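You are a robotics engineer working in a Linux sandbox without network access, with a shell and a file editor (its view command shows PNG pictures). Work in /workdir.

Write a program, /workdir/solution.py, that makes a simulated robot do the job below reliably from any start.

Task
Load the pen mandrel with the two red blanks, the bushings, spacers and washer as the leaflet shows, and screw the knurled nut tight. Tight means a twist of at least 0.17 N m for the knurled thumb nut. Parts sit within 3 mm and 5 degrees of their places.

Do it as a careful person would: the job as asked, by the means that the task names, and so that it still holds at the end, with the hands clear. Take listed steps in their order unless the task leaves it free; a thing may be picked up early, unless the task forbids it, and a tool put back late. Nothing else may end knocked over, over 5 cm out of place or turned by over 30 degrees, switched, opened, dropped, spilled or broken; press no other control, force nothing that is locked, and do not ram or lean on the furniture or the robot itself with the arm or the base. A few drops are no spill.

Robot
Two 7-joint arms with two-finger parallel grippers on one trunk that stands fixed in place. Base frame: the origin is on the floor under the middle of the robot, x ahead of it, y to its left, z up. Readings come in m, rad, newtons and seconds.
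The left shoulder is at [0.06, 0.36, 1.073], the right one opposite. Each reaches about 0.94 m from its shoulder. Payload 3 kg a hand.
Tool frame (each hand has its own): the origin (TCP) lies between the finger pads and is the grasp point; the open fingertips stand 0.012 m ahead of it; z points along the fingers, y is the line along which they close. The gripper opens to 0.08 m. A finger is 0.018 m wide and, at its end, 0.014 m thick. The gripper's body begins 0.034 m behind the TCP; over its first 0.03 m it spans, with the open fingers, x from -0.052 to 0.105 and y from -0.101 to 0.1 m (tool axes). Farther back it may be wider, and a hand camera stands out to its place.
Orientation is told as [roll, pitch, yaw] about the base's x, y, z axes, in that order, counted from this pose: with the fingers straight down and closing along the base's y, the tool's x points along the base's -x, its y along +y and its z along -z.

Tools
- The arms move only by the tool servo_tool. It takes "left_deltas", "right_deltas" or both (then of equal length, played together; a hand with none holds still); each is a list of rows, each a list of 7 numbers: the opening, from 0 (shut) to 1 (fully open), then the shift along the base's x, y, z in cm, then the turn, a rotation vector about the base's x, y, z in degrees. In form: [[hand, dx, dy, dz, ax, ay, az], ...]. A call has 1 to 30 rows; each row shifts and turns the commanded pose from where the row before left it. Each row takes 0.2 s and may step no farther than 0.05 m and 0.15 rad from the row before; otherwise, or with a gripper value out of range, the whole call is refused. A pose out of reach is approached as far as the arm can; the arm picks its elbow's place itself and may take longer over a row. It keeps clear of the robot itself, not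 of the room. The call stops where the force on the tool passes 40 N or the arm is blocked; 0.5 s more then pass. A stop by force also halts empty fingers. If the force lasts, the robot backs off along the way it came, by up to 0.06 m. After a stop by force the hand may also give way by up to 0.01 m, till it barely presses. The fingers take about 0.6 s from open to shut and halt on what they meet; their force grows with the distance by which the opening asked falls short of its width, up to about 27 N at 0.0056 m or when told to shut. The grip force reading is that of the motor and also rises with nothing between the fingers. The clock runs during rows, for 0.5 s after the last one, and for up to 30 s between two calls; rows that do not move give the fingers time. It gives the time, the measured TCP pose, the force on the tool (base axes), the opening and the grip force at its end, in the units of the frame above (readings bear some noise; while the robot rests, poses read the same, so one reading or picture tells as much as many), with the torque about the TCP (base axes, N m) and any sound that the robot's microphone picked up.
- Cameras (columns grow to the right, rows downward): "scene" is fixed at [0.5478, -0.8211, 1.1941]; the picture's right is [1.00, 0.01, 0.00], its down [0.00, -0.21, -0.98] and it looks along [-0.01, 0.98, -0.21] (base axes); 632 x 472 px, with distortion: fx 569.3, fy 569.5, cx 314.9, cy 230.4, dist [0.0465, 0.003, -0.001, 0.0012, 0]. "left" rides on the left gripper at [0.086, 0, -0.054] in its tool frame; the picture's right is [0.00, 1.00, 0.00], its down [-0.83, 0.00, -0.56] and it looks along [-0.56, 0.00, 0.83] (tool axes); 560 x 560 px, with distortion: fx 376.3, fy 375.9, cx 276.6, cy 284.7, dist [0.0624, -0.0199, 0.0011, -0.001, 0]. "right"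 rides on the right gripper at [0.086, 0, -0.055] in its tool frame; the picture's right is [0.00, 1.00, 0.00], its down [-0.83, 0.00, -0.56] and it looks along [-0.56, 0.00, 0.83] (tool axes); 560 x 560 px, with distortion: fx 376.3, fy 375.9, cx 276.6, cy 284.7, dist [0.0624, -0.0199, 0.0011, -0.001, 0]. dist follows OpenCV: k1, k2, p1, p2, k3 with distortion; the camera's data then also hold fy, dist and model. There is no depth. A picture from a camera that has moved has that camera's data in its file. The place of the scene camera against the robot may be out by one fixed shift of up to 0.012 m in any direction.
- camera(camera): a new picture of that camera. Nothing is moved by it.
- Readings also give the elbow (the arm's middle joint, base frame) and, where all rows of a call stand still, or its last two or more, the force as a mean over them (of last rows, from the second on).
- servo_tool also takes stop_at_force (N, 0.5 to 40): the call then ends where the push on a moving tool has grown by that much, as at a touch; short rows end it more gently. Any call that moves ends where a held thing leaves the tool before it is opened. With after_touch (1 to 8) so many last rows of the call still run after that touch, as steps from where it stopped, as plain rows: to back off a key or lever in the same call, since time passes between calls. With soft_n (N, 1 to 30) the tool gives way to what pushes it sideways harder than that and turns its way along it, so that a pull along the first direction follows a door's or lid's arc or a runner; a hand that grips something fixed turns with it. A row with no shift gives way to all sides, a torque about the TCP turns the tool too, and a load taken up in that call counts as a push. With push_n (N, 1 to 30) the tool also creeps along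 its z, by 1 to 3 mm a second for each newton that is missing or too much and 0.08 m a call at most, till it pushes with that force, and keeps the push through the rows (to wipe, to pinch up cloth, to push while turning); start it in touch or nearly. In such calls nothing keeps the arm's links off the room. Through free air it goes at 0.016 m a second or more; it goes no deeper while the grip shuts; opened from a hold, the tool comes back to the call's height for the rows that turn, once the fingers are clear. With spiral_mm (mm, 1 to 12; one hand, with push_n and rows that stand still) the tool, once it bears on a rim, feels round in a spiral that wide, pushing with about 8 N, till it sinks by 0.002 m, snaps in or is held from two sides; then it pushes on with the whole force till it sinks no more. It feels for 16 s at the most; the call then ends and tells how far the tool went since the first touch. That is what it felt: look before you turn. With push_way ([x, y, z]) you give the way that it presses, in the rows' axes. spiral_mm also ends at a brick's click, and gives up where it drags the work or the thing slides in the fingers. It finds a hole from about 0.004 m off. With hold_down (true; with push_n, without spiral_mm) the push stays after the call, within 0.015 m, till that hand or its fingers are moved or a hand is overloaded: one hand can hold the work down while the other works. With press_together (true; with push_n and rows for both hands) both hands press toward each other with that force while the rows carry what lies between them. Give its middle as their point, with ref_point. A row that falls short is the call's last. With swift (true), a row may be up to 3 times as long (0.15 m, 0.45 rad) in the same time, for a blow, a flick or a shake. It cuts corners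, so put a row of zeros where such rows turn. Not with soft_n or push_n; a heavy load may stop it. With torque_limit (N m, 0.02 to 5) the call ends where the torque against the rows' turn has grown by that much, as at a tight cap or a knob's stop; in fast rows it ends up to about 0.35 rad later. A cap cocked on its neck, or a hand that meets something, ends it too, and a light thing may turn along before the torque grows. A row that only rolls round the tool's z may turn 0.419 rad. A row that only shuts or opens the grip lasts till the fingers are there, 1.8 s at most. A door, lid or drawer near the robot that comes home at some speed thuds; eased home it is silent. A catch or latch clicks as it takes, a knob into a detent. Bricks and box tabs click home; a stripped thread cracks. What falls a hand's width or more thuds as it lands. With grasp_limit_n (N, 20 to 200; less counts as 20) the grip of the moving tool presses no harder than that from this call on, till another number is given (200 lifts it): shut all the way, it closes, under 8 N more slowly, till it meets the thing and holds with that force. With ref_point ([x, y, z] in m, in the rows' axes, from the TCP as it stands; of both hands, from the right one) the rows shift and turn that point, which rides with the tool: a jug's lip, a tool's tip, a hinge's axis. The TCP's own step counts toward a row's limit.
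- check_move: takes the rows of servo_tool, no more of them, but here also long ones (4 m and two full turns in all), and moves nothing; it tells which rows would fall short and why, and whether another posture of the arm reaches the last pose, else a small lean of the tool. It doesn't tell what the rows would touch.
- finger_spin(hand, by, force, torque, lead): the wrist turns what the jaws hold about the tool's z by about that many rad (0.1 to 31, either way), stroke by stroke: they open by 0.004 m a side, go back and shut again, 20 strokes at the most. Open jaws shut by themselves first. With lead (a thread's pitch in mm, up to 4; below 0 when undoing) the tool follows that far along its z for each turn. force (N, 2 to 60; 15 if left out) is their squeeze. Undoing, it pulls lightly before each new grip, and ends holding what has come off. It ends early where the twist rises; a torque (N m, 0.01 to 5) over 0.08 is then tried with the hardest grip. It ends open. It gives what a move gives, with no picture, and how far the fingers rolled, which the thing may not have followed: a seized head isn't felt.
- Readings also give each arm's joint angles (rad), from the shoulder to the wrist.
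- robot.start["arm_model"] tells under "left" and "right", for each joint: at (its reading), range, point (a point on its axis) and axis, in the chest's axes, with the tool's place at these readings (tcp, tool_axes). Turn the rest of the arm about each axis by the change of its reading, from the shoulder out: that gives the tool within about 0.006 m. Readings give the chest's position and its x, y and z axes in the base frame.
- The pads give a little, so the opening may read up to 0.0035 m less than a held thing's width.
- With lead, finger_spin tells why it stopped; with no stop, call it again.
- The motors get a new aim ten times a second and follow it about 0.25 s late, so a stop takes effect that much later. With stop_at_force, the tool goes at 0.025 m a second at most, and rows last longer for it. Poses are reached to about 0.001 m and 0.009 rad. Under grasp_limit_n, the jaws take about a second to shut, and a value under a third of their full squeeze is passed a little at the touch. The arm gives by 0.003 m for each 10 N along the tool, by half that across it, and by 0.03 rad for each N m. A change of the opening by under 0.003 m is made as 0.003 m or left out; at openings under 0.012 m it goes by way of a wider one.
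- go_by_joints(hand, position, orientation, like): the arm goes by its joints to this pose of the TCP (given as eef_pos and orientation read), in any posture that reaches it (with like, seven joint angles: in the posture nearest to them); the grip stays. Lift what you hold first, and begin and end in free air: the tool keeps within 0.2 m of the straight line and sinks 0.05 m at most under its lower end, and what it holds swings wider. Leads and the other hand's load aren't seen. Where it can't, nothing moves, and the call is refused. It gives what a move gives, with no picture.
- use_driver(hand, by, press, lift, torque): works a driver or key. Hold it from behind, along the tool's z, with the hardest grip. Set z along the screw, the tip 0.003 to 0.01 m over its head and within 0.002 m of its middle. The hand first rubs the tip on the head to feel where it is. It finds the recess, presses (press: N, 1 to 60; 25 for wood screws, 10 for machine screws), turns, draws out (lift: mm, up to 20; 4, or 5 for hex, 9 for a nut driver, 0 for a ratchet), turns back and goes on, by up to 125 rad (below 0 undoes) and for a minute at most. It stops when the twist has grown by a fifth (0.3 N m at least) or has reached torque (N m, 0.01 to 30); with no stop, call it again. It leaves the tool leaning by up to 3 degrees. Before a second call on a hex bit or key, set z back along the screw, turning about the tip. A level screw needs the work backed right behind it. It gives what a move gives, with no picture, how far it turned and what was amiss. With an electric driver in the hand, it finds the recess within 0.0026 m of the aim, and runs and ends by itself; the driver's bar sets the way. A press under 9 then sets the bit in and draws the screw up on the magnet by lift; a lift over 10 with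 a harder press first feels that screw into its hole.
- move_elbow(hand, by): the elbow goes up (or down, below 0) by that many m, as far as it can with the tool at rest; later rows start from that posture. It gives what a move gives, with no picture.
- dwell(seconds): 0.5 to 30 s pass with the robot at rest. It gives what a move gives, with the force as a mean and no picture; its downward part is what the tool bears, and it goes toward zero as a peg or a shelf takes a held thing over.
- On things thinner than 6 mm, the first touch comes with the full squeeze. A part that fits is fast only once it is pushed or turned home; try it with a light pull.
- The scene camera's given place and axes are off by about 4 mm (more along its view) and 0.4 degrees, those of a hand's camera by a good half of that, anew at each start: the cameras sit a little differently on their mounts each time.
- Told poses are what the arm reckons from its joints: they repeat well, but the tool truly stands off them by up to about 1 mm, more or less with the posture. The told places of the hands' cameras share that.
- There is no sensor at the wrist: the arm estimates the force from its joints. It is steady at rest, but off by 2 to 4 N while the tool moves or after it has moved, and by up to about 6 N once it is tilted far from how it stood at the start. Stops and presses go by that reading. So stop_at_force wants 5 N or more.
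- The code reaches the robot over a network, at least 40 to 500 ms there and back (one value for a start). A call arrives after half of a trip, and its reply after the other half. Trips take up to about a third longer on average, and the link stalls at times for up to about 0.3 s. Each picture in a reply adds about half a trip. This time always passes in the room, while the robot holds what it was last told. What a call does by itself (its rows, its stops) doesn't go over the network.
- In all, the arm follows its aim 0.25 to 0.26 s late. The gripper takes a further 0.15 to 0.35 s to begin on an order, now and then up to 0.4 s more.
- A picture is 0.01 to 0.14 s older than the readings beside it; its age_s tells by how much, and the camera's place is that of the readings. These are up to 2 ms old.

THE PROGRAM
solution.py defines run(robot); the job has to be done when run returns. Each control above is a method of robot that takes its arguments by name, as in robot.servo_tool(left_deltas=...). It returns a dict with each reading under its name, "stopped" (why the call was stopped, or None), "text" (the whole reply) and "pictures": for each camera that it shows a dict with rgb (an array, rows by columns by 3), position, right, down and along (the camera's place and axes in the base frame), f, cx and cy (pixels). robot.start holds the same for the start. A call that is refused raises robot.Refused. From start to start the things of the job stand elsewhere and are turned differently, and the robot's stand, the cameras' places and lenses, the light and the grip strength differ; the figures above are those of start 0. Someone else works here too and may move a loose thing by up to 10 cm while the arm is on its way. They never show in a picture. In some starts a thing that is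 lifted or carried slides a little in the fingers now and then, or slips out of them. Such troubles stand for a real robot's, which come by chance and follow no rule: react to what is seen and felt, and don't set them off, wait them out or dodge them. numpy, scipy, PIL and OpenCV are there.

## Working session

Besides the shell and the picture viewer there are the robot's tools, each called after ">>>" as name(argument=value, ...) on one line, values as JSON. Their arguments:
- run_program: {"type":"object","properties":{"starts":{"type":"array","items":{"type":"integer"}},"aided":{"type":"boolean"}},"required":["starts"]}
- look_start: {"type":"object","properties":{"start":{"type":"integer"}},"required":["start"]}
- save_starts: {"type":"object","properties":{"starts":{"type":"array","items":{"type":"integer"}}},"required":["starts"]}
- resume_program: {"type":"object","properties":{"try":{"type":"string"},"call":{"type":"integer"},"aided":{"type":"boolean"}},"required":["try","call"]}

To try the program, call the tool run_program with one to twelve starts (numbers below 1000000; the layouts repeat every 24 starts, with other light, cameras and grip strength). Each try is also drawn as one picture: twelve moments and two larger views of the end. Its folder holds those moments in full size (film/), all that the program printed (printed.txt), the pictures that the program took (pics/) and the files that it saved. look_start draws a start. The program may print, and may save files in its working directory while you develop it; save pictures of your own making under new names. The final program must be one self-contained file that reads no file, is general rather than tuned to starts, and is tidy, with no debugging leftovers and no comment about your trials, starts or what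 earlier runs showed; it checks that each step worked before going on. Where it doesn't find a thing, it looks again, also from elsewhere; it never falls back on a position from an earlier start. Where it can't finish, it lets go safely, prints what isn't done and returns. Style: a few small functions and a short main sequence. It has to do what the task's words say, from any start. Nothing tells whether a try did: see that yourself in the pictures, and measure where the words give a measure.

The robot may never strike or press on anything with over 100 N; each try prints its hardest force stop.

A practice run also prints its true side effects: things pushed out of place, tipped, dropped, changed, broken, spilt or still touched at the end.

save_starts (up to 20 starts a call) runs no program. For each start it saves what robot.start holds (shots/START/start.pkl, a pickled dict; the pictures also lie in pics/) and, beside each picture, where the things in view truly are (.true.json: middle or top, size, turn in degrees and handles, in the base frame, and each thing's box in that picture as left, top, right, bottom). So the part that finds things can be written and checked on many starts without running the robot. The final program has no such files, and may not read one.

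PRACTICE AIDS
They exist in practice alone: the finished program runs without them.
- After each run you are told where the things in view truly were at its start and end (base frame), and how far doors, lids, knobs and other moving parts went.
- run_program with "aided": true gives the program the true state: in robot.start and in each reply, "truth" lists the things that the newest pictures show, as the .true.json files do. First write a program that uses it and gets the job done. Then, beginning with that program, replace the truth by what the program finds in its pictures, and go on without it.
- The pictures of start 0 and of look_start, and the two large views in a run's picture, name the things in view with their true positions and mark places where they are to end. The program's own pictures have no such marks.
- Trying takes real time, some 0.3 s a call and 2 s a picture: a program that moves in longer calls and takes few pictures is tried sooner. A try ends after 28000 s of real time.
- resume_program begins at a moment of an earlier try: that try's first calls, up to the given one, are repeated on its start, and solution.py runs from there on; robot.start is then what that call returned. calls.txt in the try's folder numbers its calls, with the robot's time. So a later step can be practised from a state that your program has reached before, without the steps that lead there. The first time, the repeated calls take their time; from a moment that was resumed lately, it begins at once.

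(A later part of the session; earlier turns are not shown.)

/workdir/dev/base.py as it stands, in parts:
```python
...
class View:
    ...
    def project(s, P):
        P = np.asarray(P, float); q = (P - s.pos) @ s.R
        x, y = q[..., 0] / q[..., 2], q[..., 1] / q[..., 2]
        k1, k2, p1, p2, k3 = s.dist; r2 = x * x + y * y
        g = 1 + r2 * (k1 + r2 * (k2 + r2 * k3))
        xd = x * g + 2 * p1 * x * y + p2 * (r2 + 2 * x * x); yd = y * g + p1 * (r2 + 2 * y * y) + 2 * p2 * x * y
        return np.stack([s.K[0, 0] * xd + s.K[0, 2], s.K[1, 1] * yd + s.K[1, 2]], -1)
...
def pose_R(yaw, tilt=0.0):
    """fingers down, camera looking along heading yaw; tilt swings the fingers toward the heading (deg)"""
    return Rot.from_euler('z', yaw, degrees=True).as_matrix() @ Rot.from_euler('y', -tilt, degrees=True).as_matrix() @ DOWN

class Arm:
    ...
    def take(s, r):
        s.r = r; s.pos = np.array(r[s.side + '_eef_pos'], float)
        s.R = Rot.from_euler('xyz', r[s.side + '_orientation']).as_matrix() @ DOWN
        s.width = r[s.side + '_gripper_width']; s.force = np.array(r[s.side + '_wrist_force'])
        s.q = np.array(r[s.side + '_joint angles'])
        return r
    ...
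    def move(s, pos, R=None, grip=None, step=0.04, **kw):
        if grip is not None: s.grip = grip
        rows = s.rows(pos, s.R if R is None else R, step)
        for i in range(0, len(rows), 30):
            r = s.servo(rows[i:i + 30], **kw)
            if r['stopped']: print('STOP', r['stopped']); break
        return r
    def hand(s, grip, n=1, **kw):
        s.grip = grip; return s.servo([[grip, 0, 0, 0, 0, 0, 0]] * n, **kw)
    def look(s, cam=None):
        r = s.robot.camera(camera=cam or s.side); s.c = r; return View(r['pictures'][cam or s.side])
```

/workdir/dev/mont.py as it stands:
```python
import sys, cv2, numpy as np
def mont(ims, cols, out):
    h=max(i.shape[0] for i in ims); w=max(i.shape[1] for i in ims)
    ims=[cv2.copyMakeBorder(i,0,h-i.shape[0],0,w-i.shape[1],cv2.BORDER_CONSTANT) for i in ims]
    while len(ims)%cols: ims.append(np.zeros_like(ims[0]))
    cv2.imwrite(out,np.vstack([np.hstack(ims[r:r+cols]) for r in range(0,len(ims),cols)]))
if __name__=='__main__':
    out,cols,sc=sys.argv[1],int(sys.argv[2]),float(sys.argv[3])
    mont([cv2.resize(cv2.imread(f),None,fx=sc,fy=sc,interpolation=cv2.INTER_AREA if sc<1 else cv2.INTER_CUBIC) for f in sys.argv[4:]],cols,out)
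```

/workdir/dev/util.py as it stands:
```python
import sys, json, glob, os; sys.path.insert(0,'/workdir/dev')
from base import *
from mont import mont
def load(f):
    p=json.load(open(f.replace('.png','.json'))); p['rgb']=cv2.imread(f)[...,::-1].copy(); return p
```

>>> run_program(starts=[0], aided=true)

```text
start 0: the program ran to its end; ended at 47 s after 39 calls; force stops 0; side effects: none; picture: runs/004_start0/film.png
truly, at the start (base frame, m): black spacer middle [0.657, -0.04, 0.807], turned 26.0 degrees; steel bushing middle [0.482, 0.139, 0.806], turned -26.0 degrees; long drilled blank middle [0.392, 0.193, 0.826], turned -122.0 degrees; brass bushing middle [0.718, -0.157, 0.806], turned 40.0 degrees; short drilled blank middle [0.437, 0.201, 0.819], turned 40.0 degrees; steel bushing middle [0.483, 0.08, 0.806], turned -52.0 degrees; black spacer middle [0.704, -0.064, 0.807], turned -155.0 degrees; thick white washer middle [0.528, 0.116, 0.804], turned -89.0 degrees; knurled thumb nut middle [0.631, -0.075, 0.808], turned -71.0 degrees
truly, at the end (base frame, m): black spacer middle [0.657, -0.04, 0.807], turned 26.0 degrees; steel bushing middle [0.482, 0.139, 0.806], turned -26.0 degrees; long drilled blank middle [0.392, 0.193, 0.826], turned -122.0 degrees; brass bushing middle [0.718, -0.157, 0.806], turned 40.0 degrees; short drilled blank middle [0.437, 0.201, 0.819], turned 40.0 degrees; steel bushing middle [0.483, 0.08, 0.806], turned -52.0 degrees; black spacer middle [0.704, -0.064, 0.807], turned -155.0 degrees; thick white washer middle [0.528, 0.116, 0.804], turned -89.0 degrees; knurled thumb nut middle [0.631, -0.075, 0.808], turned -71.0 degrees; mandrel leaflet middle [0.793, 0.114, 0.923], turned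 -43.0 degrees
298] [-0.009, 0.0, 0.812] 0.0801 [0.1 1.8 1.4] None
29.6 [ 0.7403 -0.1107  0.8297] [-0.009, 0.0, 0.812] 0.0801 [0.1 1.7 1.5] None
30.5 [ 0.7394 -0.1104  0.8302] [-0.009, 0.0, 0.812] 0.0801 [0.2 1.4 1.6] None
31.4 [ 0.7393 -0.1104  0.8299] [-0.009, 0.0, 0.812] 0.0801 [0.3 1.3 1.7] None
32.3 [ 0.7393 -0.1104  0.83  ] [-0.009, 0.0, 0.812] 0.0801 [0.1 1.3 1.6] None
39.5 [0.5982 0.0363 1.0204] [-0.003, -0.005, 0.821] 0.0801 [-0.9  0.3  1.7] None
41.9 [0.5978 0.0373 1.0196] [0.002, 0.002, 0.03] 0.0801 [-0.8  0.6  2.8] None
44.3 [0.598  0.0372 1.0203] [0.002, 0.002, -0.745] 0.0801 [-0.3 -0.2  1.7] None
46.8 [0.598  0.0374 1.0203] [-0.002, -0.002, -1.538] 0.0801 [-0.2  0.   1.7] None
{'stopped': None, 'text': 'left hand would fall short: row 1, 2 (row 1: the arm is stretched; short by 0.057 m and 0.105 rad; no clear posture reaches the last pose from here)', 'left hand would fall short': 'row 1, 2 (row 1: the arm is stretched; short by 0.057 m and 0.105 rad; no clear posture reaches the last pose from here)', 'truth': [{'name': 'black spacer', 'centre': [0.657, -0.04, 0.807], 'size': [0.013, 0.013, 0.014], 'yaw': 26.0, 'tilt': 0, 'foot_top_z': [0.8, 0.814]}, {'name': 'steel bushing', 'centre': [0.482, 0.139, 0.806], 'size': [0.012, 0.012, 0.012], 'yaw': -26.0, 'tilt': 0, 'foot_top_z': [0.8, 0.812]}, {'name': 'long drilled blank', 'centre': [0.392, 0.193, 0.826], 'size': [0.02, 0.02, 0.052], 'yaw': -122.0, 'tilt': 0, 'foot_top_z': [0.8, 0.852]}, {'name': 'brass bushing', 'centre': [0.718, -0.157, 0.806], 'size': [0.014, 0.014, 0.012], 'yaw': 40.0, 'tilt': 0, 'foot_top_z': [0.8, 0.812]}, {'name': 'short drilled blank', 'centre': [0.437, 0.201, 0.819], 'size': [0.02, 0.02, 0.038], 'yaw': 40.0, 'tilt': 0, 'foot_top_z': [0.8, 0.838]}, {'name': 'steel bushing', 'centre':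 [0.483, 0.08, 0.806], 'size': [0.012, 0.012, 0.012], 'yaw': -52.0, 'tilt': 0, 'foot_top_z': [0.8, 0.812]}, {'name': 'black spacer', 'centre': [0.704, -0.064, 0.807], 'size': [0.013, 0.013, 0.014], 'yaw': -155.0, 'tilt': 0, 'foot_top_z': [0.8, 0.814]}, {'name': 'thick white washer', 'centre': [0.528, 0.116, 0.804], 'size': [0.017, 0.017, 0.009], 'yaw': -89.0, 'tilt': 0, 'foot_top_z': [0.8, 0.809]}, {'name': 'knurled thumb nut', 'centre': [0.631, -0.075, 0.808], 'size': [0.024, 0.024, 0.016], 'yaw': -71.0, 'tilt': 0, 'foot_top_z': [0.8, 0.816]}, {'name': 'mandrel leaflet', 'centre': [0.793, 0.114, 0.923], 'size': [0.42, 0.223, 0.245], 'yaw': -43.0, 'tilt': 0, 'foot_top_z': [0.8, 1.045]}], 'pictures': {}}
```

```bash
cd /workdir; grep -v -e '^left' -e '^chest' runs/004_start0/printed.txt | cut -c1-200 | head -32; ls runs/004_start0; python3 - <<'EOF'
import sys; sys.path.insert(0,'dev')
from util import *
log=pickle.load(open('runs/004_start0/log.pkl','rb'))
mont([cv2.resize(l[4]['rgb'][340:470,240:330,::-1],None,fx=2.5,fy=2.5,interpolation=cv2.INTER_CUBIC) for i,l in enumerate(log) if i in (1,2,3,4,7,8,9,10)],8,'tmp/m.png')
for l in log:
    v=View(l[4]); print(l[0], np.round((v.pos-l[1])@l[2]*1000,2), np.round(Rot.from_matrix(l[2].T@v.R).as_rotvec(),4))
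EOF
```

```text
4.6 [0.5982 0.0373 1.02  ] [0.002, 0.002, 1.609] 0.0801 [ 1.1  1.  -0.1] None
7.0 [0.5988 0.0369 1.0206] [0.002, -0.002, 0.817] 0.0801 [ 0.8 -0.4  0.3] None
9.4 [0.5978 0.0366 1.0195] [-0.003, 0.002, 0.031] 0.0801 [-0.6  2.7 -1.2] None
11.8 [0.5979 0.0377 1.0207] [-0.004, 0.002, -0.749] 0.0801 [ 0.3 -0.6 -0.2] None
17.9 [ 0.74   -0.1095  0.8296] [-0.002, 0.003, 0.824] 0.0801 [ 1.2 -0.1  2. ] None
STOP stopped in row 10 (right hand): the force on the tool changed by as much as was asked; the commanded pose now lies on the row's line, as far along as the tool got
20.9 [ 0.7411 -0.1097  0.8259] [0.007, -0.003, 0.827] 0.0801 [ 1.2 -0.9  0.9] stopped in row 10 (right hand): the force on the tool changed by as much as was asked; the commanded pose now lies on the 
time_s: 20.9
right_eef_pos: [0.7411, -0.1097, 0.8259]
right_orientation: [0.007, -0.003, 0.827]
right_wrist_force: [1.2, -0.9, 0.9]
right_ft_torque: [0.01, 0.22, -0.02]
right_gripper_width: 0.0801
right_grasp_force: 0.1
right_joint angles: [0.3, 0.852, 0.066, 1.426, -0.054, 0.866, -0.449]
right_elbow: [0.3371, -0.2691, 1.219]
right joints allow a turn about the tool's z of: [2.793, -3.491]
stopped in row 10 (right hand): the force on the tool changed by as much as was asked; the commanded pose now lies on the row's line, as far along as the tool got
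21.7 [ 0.7391 -0.1103  0.8303] [-0.01, 0.0, 0.812] 0.0801 [0.1 1.7 0.2] None
22.6 [ 0.7391 -0.1106  0.8298] [-0.009, 0.0, 0.812] 0.0801 [ 0.8  1.5 -0.5] None
23.5 [ 0.7391 -0.1106  0.8299] [-0.009, 0.0, 0.812] 0.0801 [ 0.9  1.5 -0.4] None
24.4 [ 0.7391 -0.1106  0.8299] [-0.009, 0.0, 0.812] 0.0801 [ 0.6  1.6 -0.4] None
25.3 [ 0.7403 -0.1108  0.8295] [-0.009, 0.002, 0.812] 0.0801 [0.1 1.8 1.4] None
26.1 [ 0.7403 -0.1107  0.8298] [-0.009, 0.0, 0.812] 0.0801 [0.  1.7 1.5] None
27.0 [ 0.7403 -0.1107  0.8298] [-0.009, 0.0, 0.812] 0.0801 [0.1 1.8 1.6] None
27.9 [ 0.7403 -0.1107  0.8297] [-0.009, 0.0, 0.812] 0.0801 [0.  1.8 1.5] None
28.8 [ 0.7403 -0.1107  0.8298] [-0.009, 0.0, 0.812] 0.0801 [0.1 1.8 1.4] None
29.6 [ 0.7403 -0.1107  0.8297] [-0.009, 0.0, 0.812] 0.0801 [0.1 1.7 1.5] None
30.5 [ 0.7394 -0.1104  0.8302] [-0.009, 0.0, 0.812] 0.0801 [0.2 1.4 1.6] None
31.4 [ 0.7393 -0.1104  0.8299] [-0.009, 0.0, 0.812] 0.0801 [0.3 1.3 1.7] None
32.3 [ 0.7393 -0.1104  0.83  ] [-0.009, 0.0, 0.812] 0.0801 [0.1 1.3 1.6] None
39.5 [0.5982 0.0363 1.0204] [-0.003, -0.005, 0.821] 0.0801 [-0.9  0.3  1.7] None
calls.txt
film
film.png
log.pkl
pics
printed.txt
solution.py
right [ 85.58   0.9  -53.4 ] [-0.4705 -0.4688  1.5188]
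right [ 85.05   0.55 -54.23] [-0.4668 -0.4679  1.5193]
right [ 85.9    0.56 -54.37] [-0.4671 -0.4667  1.516 ]
right [ 86.24   0.31 -54.23] [-0.4684 -0.4672  1.5157]
right [ 86.44  -0.47 -54.13] [-0.469  -0.4668  1.5163]
right [ 86.17   0.95 -53.54] [-0.4679 -0.4671  1.5176]
left [ 86.39  -0.88 -54.63] [-0.4681 -0.469   1.5166]
left [ 85.97   0.15 -54.73] [-0.4672 -0.468   1.5194]
left [ 85.76  -0.22 -54.63] [-0.4681 -0.467   1.5158]
left [ 85.61  -0.26 -54.33] [-0.4678 -0.466   1.5164]
left [ 85.24  -0.31 -54.57] [-0.4681 -0.466   1.5191]
```

View /workdir/tmp/m.png

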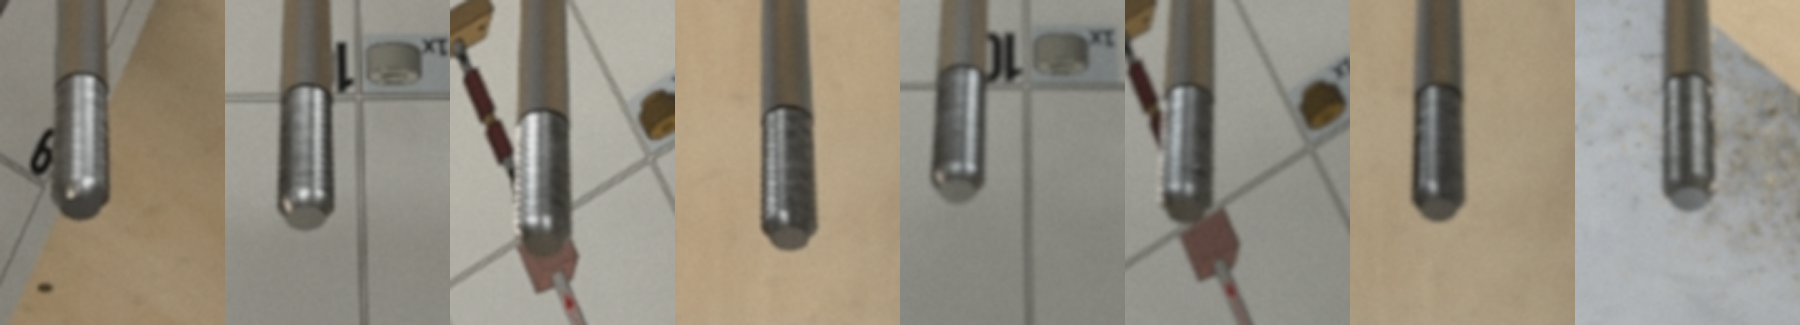

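```bash
cd /workdir; python3 - <<'EOF'
import sys; sys.path.insert(0,'dev')
from util import *
from scipy.optimize import least_squares
log=pickle.load(open('runs/004_start0/log.pkl','rb'))
for ids,uv in [((1,2,3,4),[(272.1,422.5),(272.1,426.5),(277.7,437.7),(285.7,434.9)]),((7,8,9,10),[(262.9,416.1),(263.7,423.7),(274.9,423.3),(285.3,418.9)])]:
    def res(x):
        out=[]
        for i,p in zip(ids,uv):
            v=View(log[i][4]); v.pos=v.pos+log[i][2]@[x[3],x[4],0]; out+=list(v.project(x[:3])-p)
        return out+[(x[3]-(-0.003 if ids[0]==1 else 0))*1000]
    r=least_squares(res,[.598,.037,1.01,0,0],x_scale=1e-3); print(np.round(r.x,5),np.round(r.fun,2))
EOF
```

```text
[ 0.60055  0.03585  1.01601 -0.00302 -0.00173] [-0.03 -0.21  0.09  0.43 -0.05 -0.36 -0.01  0.14 -0.02]
[ 6.01000e-01  3.49900e-02  1.01039e+00 -2.00000e-05  7.80000e-04] [-0.46 -0.24  0.69 -0.2  -0.03  0.29 -0.21  0.16 -0.02]
```

```bash
cd /workdir; cat dev/base.py > solution.py; cat >> solution.py <<'EOF'

def run(robot):
    L, R = Arm(robot, 'left'), Arm(robot, 'right')
    log = []
    def st(a, t=''): print(t, a.r['time_s'], a.pos, a.r[a.side+'_orientation'], a.width, a.force, (a.r['stopped'] or '')[:60], [(k, v) for k, v in a.r.items() if 'sound' in k or 'hear' in k])
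    def snap(a, tag=''):
        a.take(robot.dwell(seconds=0.5))
        a.look(); log.append((a.side, a.pos.copy(), a.R.copy(), a.width, a.c['pictures'][a.side], tag)); pickle.dump(log, open('log.pkl', 'wb'))
    S = {'right': np.array([0.60055, 0.03585]), 'left': np.array([0.6010, 0.0350])}
    tip = 1.014
    plan = [(R, (0.657, -0.04), 92, 14, 13), (L, (0.483, 0.08), -43, 12, 12), (L, (0.392, 0.193), -32, 52, 20), (R, (0.718, -0.157), 47, 12, 14), (L, (0.437, 0.201), -50, 38, 20),
            (L, (0.482, 0.139), 0, 12, 12), (R, (0.704, -0.064), 70, 14, 13), (L, (0.528, 0.116), 0, 9, 17), (R, (0.631, -0.075), 85, 16, 24)]
    for k, (a, p, yaw, h, d) in enumerate(plan):
        zg = max(0.0135, h / 1000 - 0.002); op = (d + 14) / 80
        a.move([*p, 1.09], pose_R(yaw), grip=op)
        a.move([*p, 0.84 + zg], pose_R(yaw)); snap(a, 'above')
        a.move([*p, 0.8 + zg], pose_R(yaw), step=0.01, stop_at_force=8); st(a, 'down'); snap(a, 'down')
        a.hand(0.0); st(a, 'grip'); snap(a, 'grip')
        a.move([*p, tip + 0.02 + zg], pose_R(yaw))
        Y = pose_R(47 if a is R else -43); s = S[a.side]
        a.move([*s, tip + 0.02 + zg], Y)
        a.move([*s, tip + 0.006 + zg], Y, step=0.005); st(a, 'over'); snap(a, 'over')
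        a.move([*s, tip + zg - (0.012 if h < 30 else 0.03)], Y, step=0.002, stop_at_force=8); st(a, 'on'); snap(a, 'on')
        if k == 8:
            for i in range(4):
                a.take(robot.finger_spin(hand=a.side, by=31, lead=1.0, torque=0.25)); st(a, 'spin'); print(a.r['text'].split('right_elbow')[1][:600]); snap(a, 'spin')
        else:
            a.hand(op); st(a, 'let'); snap(a, 'let')
        if k == 0: print(a.r['text'].split('right_elbow')[1])
        a.move([*s, 1.09], Y)
        if k == 8 or plan[k + 1][0] is not a:
            a.move([0.45, -0.3 if a is R else 0.35, 1.12], pose_R(0))
EOF
```

```text
(no output)
```

>>> run_program(starts=[0], aided=true)

```text
start 0: the program ran to its end; ended at 464 s after 214 calls; force stops 0; side effects: none; picture: runs/005_start0/film.png
truly, at the start (base frame, m): black spacer middle [0.657, -0.04, 0.807], turned 26.0 degrees; steel bushing middle [0.482, 0.139, 0.806], turned -26.0 degrees; long drilled blank middle [0.392, 0.193, 0.826], turned -122.0 degrees; brass bushing middle [0.718, -0.157, 0.806], turned 40.0 degrees; short drilled blank middle [0.437, 0.201, 0.819], turned 40.0 degrees; steel bushing middle [0.483, 0.08, 0.806], turned -52.0 degrees; black spacer middle [0.704, -0.064, 0.807], turned -155.0 degrees; thick white washer middle [0.528, 0.116, 0.804], turned -89.0 degrees; knurled thumb nut middle [0.631, -0.075, 0.808], turned -71.0 degrees
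truly, at the end (base frame, m): black spacer middle [0.601, 0.035, 0.847], turned 31.0 degrees; steel bushing middle [0.601, 0.035, 0.974], turned -84.0 degrees; long drilled blank middle [0.601, 0.036, 0.892], turned -134.0 degrees; brass bushing middle [0.601, 0.035, 0.924], turned 67.0 degrees; short drilled blank middle [0.601, 0.035, 0.949], turned 48.0 degrees; steel bushing middle [0.601, 0.035, 0.86], turned -14.0 degrees; black spacer middle [0.601, 0.035, 0.987], turned -166.0 degrees; thick white washer middle [0.601, 0.036, 0.998], turned -126.0 degrees; knurled thumb nut middle [0.601, 0.035, 1.011], turned -131.0 degrees
truly, parts that move: direction switch turns from 0 (shut) to 80 (open) degrees: 0 at the start, 0 to 0 on the way, 0 at the end
 0.8134] [-0.002, 0.0, 1.222] 0.0125 [ 0.2  1.2 -0.1]  []
over 199.0 [0.6008 0.0358 1.0339] [0.0, -0.002, 0.818] 0.0125 [ 1.5  2.  -0.2]  []
on 203.2 [0.601  0.0359 1.016 ] [0.0, 0.0, 0.818] 0.0125 [-0.6 -2.   0.1]  []
let 206.0 [0.601  0.0359 1.016 ] [0.0, 0.0, 0.818] 0.0265 [-0.7 -1.9  0.2]  []
down 220.7 [0.5288 0.1156 0.813 ] [0.002, 0.0, -0.002] 0.0312 [-0.5  1.2  2.1]  []
grip 223.5 [0.5288 0.1156 0.8129] [0.002, -0.002, -0.002] 0.0161 [-0.5  1.1  2.1]  []
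over 230.2 [0.6015 0.0356 1.0337] [0.003, 0.005, -0.754] 0.0161 [0.  0.6 0.8]  []
on 234.4 [0.6008 0.035  1.0163] [0.003, 0.0, -0.755] 0.0161 [ 4.  -2.3  4.3]  []
let 237.6 [0.6009 0.035  1.0163] [0.003, 0.002, -0.755] 0.0312 [0.8 0.7 2.6]  []
down 251.4 [ 0.6309 -0.0741  0.814 ] [0.002, 0.005, 1.487] 0.0377 [ 0.9  0.3 -0.4]  []
grip 254.2 [ 0.6308 -0.0741  0.814 ] [0.002, 0.005, 1.487] 0.0242 [ 0.9  0.6 -0.5]  []
over 260.8 [0.6006 0.035  1.0343] [0.0, -0.005, 0.822] 0.0242 [0.8 0.1 0.8]  []
STOP stopped in row 9 (right hand): the force on the tool changed by as much as was asked; the commanded pose now lies on the row's line, as far along as the tool got
on 264.8 [0.601  0.0355 1.0232] [-0.004, 0.002, 0.811] 0.0239 [ 1.3 -0.7  0.7] stopped in row 9 (right hand): the force on the tool changed []
spin 328.9 [0.6012 0.0351 1.0205] [-0.002, 0.01, -1.3] 0.038 [ 0.9 -1.3 -1.6]  []
: [0.2192, -0.234, 1.329]
chest position: [-0.0001, -0.0001, 1.0729]
chest axes: [[1.0, 0.0, 0.0], [0.0, 1.0, 0.0], [0.0, 0.0, 1.0]]
fingers rolled: 17.802
strokes: 7
spin 392.2 [0.6009 0.0356 1.018 ] [0.007, 0.002, -1.136] 0.038 [-1.4 -1.   1.1]  []
: [0.223, -0.2402, 1.3289]
chest position: [-0.0001, -0.0001, 1.0729]
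chest axes: [[1.0, 0.0, 0.0], [0.0, 1.0, 0.0], [0.0, 0.0, 1.0]]
fingers rolled: 15.533
strokes: 6
spin 428.4 [0.6009 0.0356 1.0171] [-0.002, -0.013, 1.368] 0.0382 [1.9 0.4 1. ] the twist at the wrist rose to the torque asked for []
: [0.2428, -0.2668, 1.3269]
chest position: [-0.0001, -0.0001, 1.0729]
chest axes: [[1.0, 0.0, 0.0], [0.0, 1.0, 0.0], [0.0, 0.0, 1.0]]
fingers rolled: 4.538
strokes: 4
stopped: the twist at the wrist rose to the torque asked for
spin 458.2 [0.6011 0.0341 1.0172] [0.0, -0.009, 1.38] 0.038 [ 2.3 -0.8 -1.9] the twist at the wrist rose to the torque asked for []
: [0.2428, -0.2668, 1.3269]
chest position: [-0.0001, -0.0001, 1.0729]
chest axes: [[1.0, 0.0, 0.0], [0.0, 1.0, 0.0], [0.0, 0.0, 1.0]]
fingers rolled: 3.089
strokes: 4
stopped: the twist at the wrist rose to the torque asked for
```

```bash
cd /workdir; grep -v -e '^left' -e '^chest' runs/005_start0/printed.txt | cut -c1-160 | head -34; python3 - <<'EOF'
import sys; sys.path.insert(0,'dev')
from util import *
log=pickle.load(open('runs/005_start0/log.pkl','rb'))
ims=[]
for tag in ('above','grip','over','let'):
    ims+=[l[4]['rgb'][(200 if tag=='above' else 300):(460 if tag=='above' else 560),180:380,::-1] for l in log if l[5]==tag]
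ims.append(log[-1][4]['rgb'][300:560,180:380,::-1])
mont(ims,9,'tmp/m.png')
for s in ('left','right'):
    A=np.array([np.r_[(View(l[4]).pos-l[1])@l[2]*1000, Rot.from_matrix(l[2].T@View(l[4]).R).as_rotvec()] for l in log if l[0]==s]); print(s,A.mean(0).round(4),A.std(0).round(4))
EOF
```

```text
down 8.8 [ 0.6569 -0.0402  0.8133] [-0.007, 0.002, 1.6] 0.0273 [-1.1  0.9 -1. ]  []
grip 11.6 [ 0.6569 -0.0403  0.8134] [-0.007, 0.002, 1.6] 0.0135 [-1.2  0.8 -1.1]  []
over 18.4 [0.6002 0.0354 1.0331] [-0.003, 0.002, 0.819] 0.0135 [0.8 2.  0. ]  []
on 22.3 [0.6017 0.0356 1.0157] [-0.003, 0.002, 0.819] 0.0135 [-0.2 -1.3  0.9]  []
let 24.9 [0.6017 0.0356 1.0158] [-0.003, 0.002, 0.819] 0.0273 [-0.1 -1.2  0.7]  [('heard', 'thud')]
: [0.236, -0.254, 1.3268]
down 38.8 [0.483  0.0804 0.8129] [0.002, 0.002, -0.749] 0.026 [-0.4  1.2  2.9]  []
grip 41.6 [0.483  0.0804 0.8131] [0.002, 0.002, -0.749] 0.0117 [-0.3  1.4  2.8]  []
over 47.8 [0.6006 0.0351 1.0342] [0.002, -0.007, -0.759] 0.0117 [-0.9  0.2  1.6]  []
on 51.9 [0.6007 0.0349 1.0144] [0.0, 0.0, -0.75] 0.0117 [-0.3  1.6  1.8]  []
let 54.7 [0.6009 0.0349 1.0146] [-0.006, 0.007, -0.751] 0.0257 [-0.4  1.2  2. ]  [('heard', 'thud')]
down 64.8 [0.392  0.1928 0.8506] [0.002, 0.0, -0.559] 0.0338 [-0.5  0.6  2.1]  []
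grip 67.6 [0.3919 0.1932 0.8506] [0.002, 0.0, -0.559] 0.0195 [-1.   0.2  2.1]  []
over 74.3 [0.6009 0.0352 1.0703] [0.004, -0.002, -0.752] 0.0195 [-0.9  0.1  1.2]  []
on 80.2 [0.6012 0.0351 1.0342] [0.004, -0.002, -0.752] 0.0195 [-1.4  0.6  2.1]  []
let 83.0 [0.6012 0.0351 1.0343] [0.004, -0.002, -0.752] 0.0343 [-1.3  0.7  2.3]  [('heard', 'thud')]
down 97.5 [ 0.718  -0.1571  0.8137] [-0.003, 0.0, 0.817] 0.0273 [-0.5  0.8 -0.5]  []
grip 100.3 [ 0.7179 -0.1571  0.8138] [-0.005, -0.002, 0.819] 0.0143 [-0.4  1.1 -0.3]  []
over 108.4 [0.601  0.0358 1.0327] [0.002, 0.002, 0.825] 0.0143 [ 0.   1.  -2.2]  []
on 112.3 [0.6013 0.036  1.0161] [0.002, 0.0, 0.817] 0.014 [ 0.3  0.  -1.7]  []
let 115.0 [0.6011 0.0358 1.0161] [-0.002, -0.003, 0.815] 0.0281 [ 0.9 -0.1 -0.1]  [('heard', 'thud')]
down 129.6 [0.4367 0.201  0.8363] [0.002, 0.0, -0.874] 0.0343 [-0.6  1.4  2. ]  []
grip 132.3 [0.4367 0.201  0.8363] [0.002, 0.0, -0.874] 0.0195 [-0.5  1.5  2. ]  []
over 139.7 [0.6012 0.035  1.0557] [-0.002, -0.004, -0.747] 0.0195 [-0.5  1.5  2.2]  []
on 145.5 [0.6014 0.035  1.0189] [0.002, 0.002, -0.752] 0.0195 [-0.5  2.1  1.8]  []
let 148.2 [0.6014 0.035  1.019 ] [0.002, 0.002, -0.752] 0.0343 [-0.7  2.4  1.9]  []
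down 158.8 [0.4825 0.1389 0.8133] [0.002, 0.003, -0.002] 0.0265 [0.1 1.3 2.1]  []
grip 161.6 [0.4825 0.139  0.8134] [0.002, 0.003, -0.002] 0.0122 [0.3 1.2 1.6]  []
over 169.1 [0.6006 0.0348 1.0332] [0.0, -0.005, -0.749] 0.0122 [-1.   1.8  2.4]  []
on 173.0 [0.6011 0.0348 1.0152] [0.0, 0.001, -0.749] 0.0122 [-0.6  0.9  2.3]  []
let 175.6 [0.6011 0.0348 1.0152] [0.0, 0.001, -0.749] 0.0263 [-0.6  0.8  2.4]  []
down 189.9 [ 0.704  -0.0639  0.8133] [-0.002, 0.0, 1.222] 0.0281 [0.3 1.1 0.4]  []
grip 192.8 [ 0.704  -0.0638  0.8134] [-0.002, 0.0, 1.222] 0.0125 [ 0.2  1.2 -0.1]  []
over 199.0 [0.6008 0.0358 1.0339] [0.0, -0.002, 0.818] 0.0125 [ 1.5  2.  -0.2]  []
left [ 85.6186  -0.2264 -54.6606  -0.4678  -0.4673   1.5181] [0.1739 0.2131 0.1626 0.0007 0.0007 0.0006]
right [ 85.6647   0.6119 -54.1717  -0.468   -0.4675   1.5181] [0.3225 0.3119 0.1948 0.0006 0.0008 0.0007]
```

View /workdir/tmp/m.png

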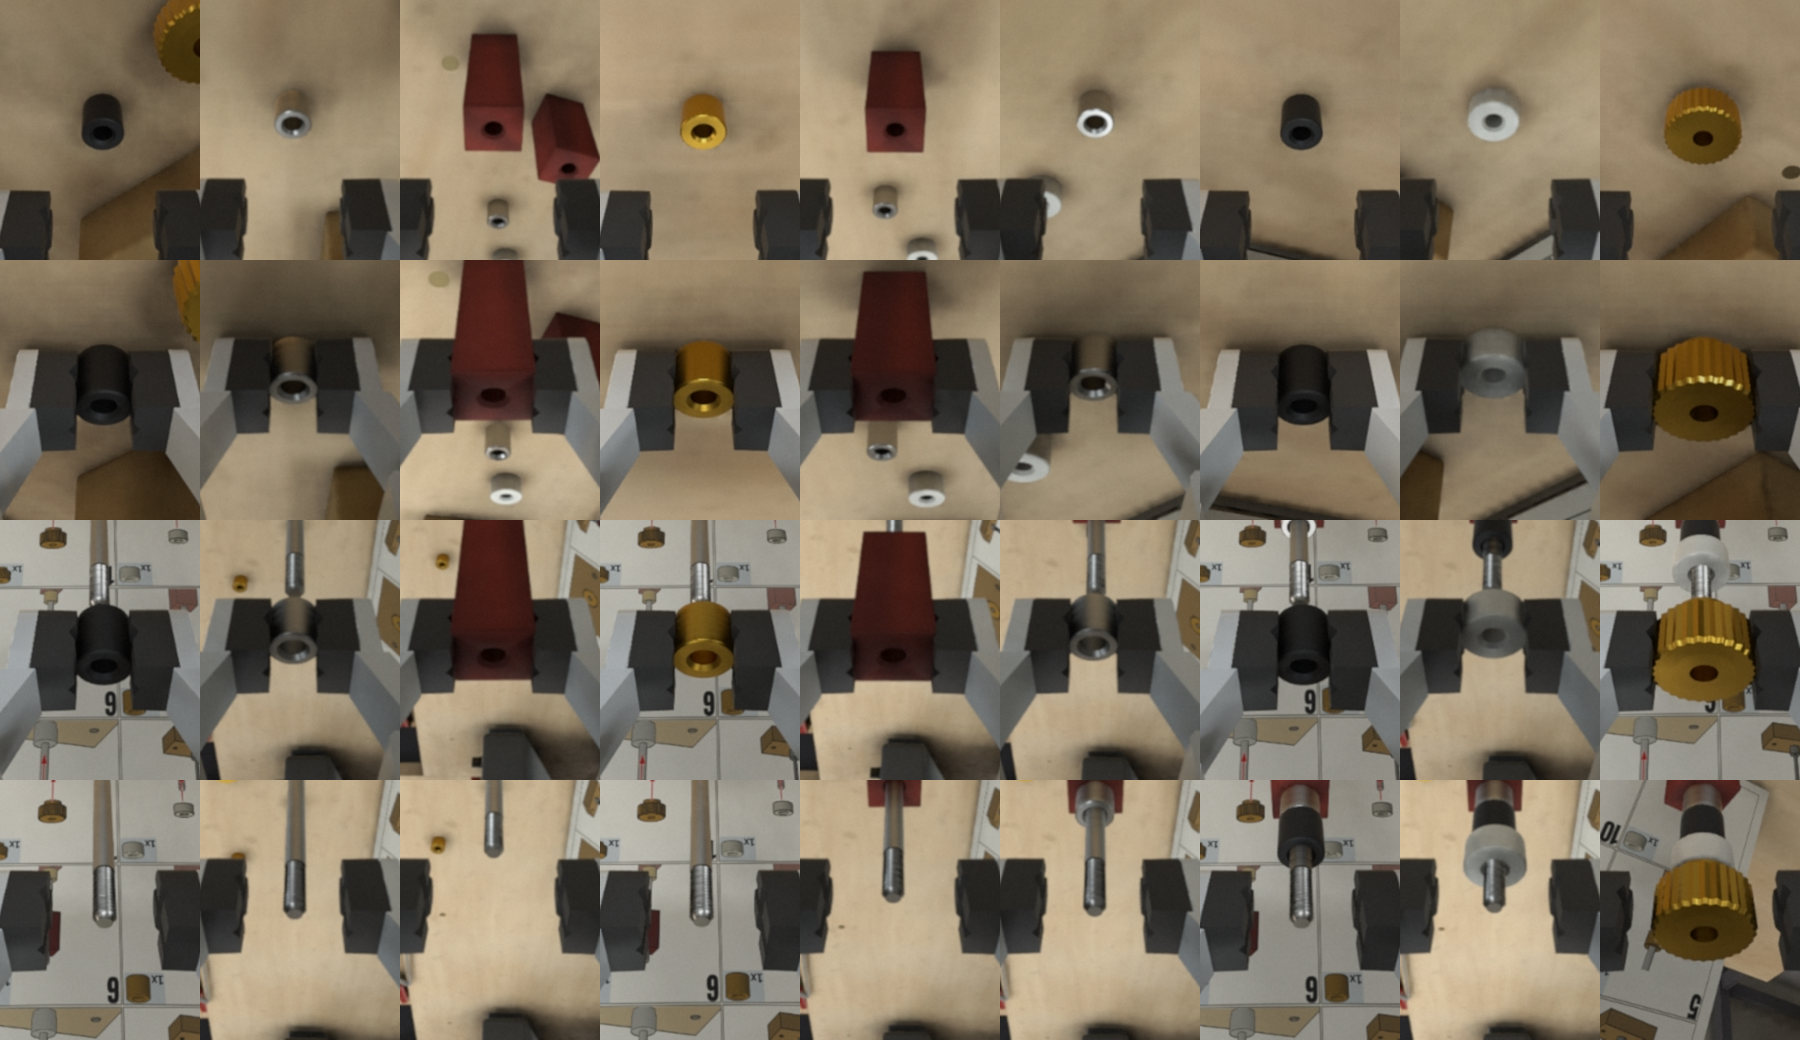

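```bash
cd /workdir
cat dev/base.py > solution.py; cat >> solution.py <<'EOF'

def run(robot):
    L, R = Arm(robot, 'left'), Arm(robot, 'right')
    log = []
    def snap(a, tag=''):
        a.take(robot.dwell(seconds=0.5))
        a.look(); log.append((a.side, a.pos.copy(), a.R.copy(), a.width, a.c['pictures'][a.side], tag, a.c['truth']))
    R.move([0.45, -0.35, 1.2], pose_R(0, -15)); L.move([0.45, 0.35, 1.2], pose_R(0, -15))
    for a, sg in ((R, -1), (L, 1)):
        for x, y in ((0.67, 0.33), (0.67, 0.1), (0.45, 0.1), (0.45, 0.35)):
            a.move([x, sg * y, 1.16], pose_R(0, -15)); snap(a, 'survey')
            if np.linalg.norm(a.pos - [x, sg * y, 1.16]) > 0.004: print('short', a.pos, a.r['text'][-300:])
    pickle.dump(log, open('log.pkl', 'wb'))
EOF
```

```text
(no output)
```

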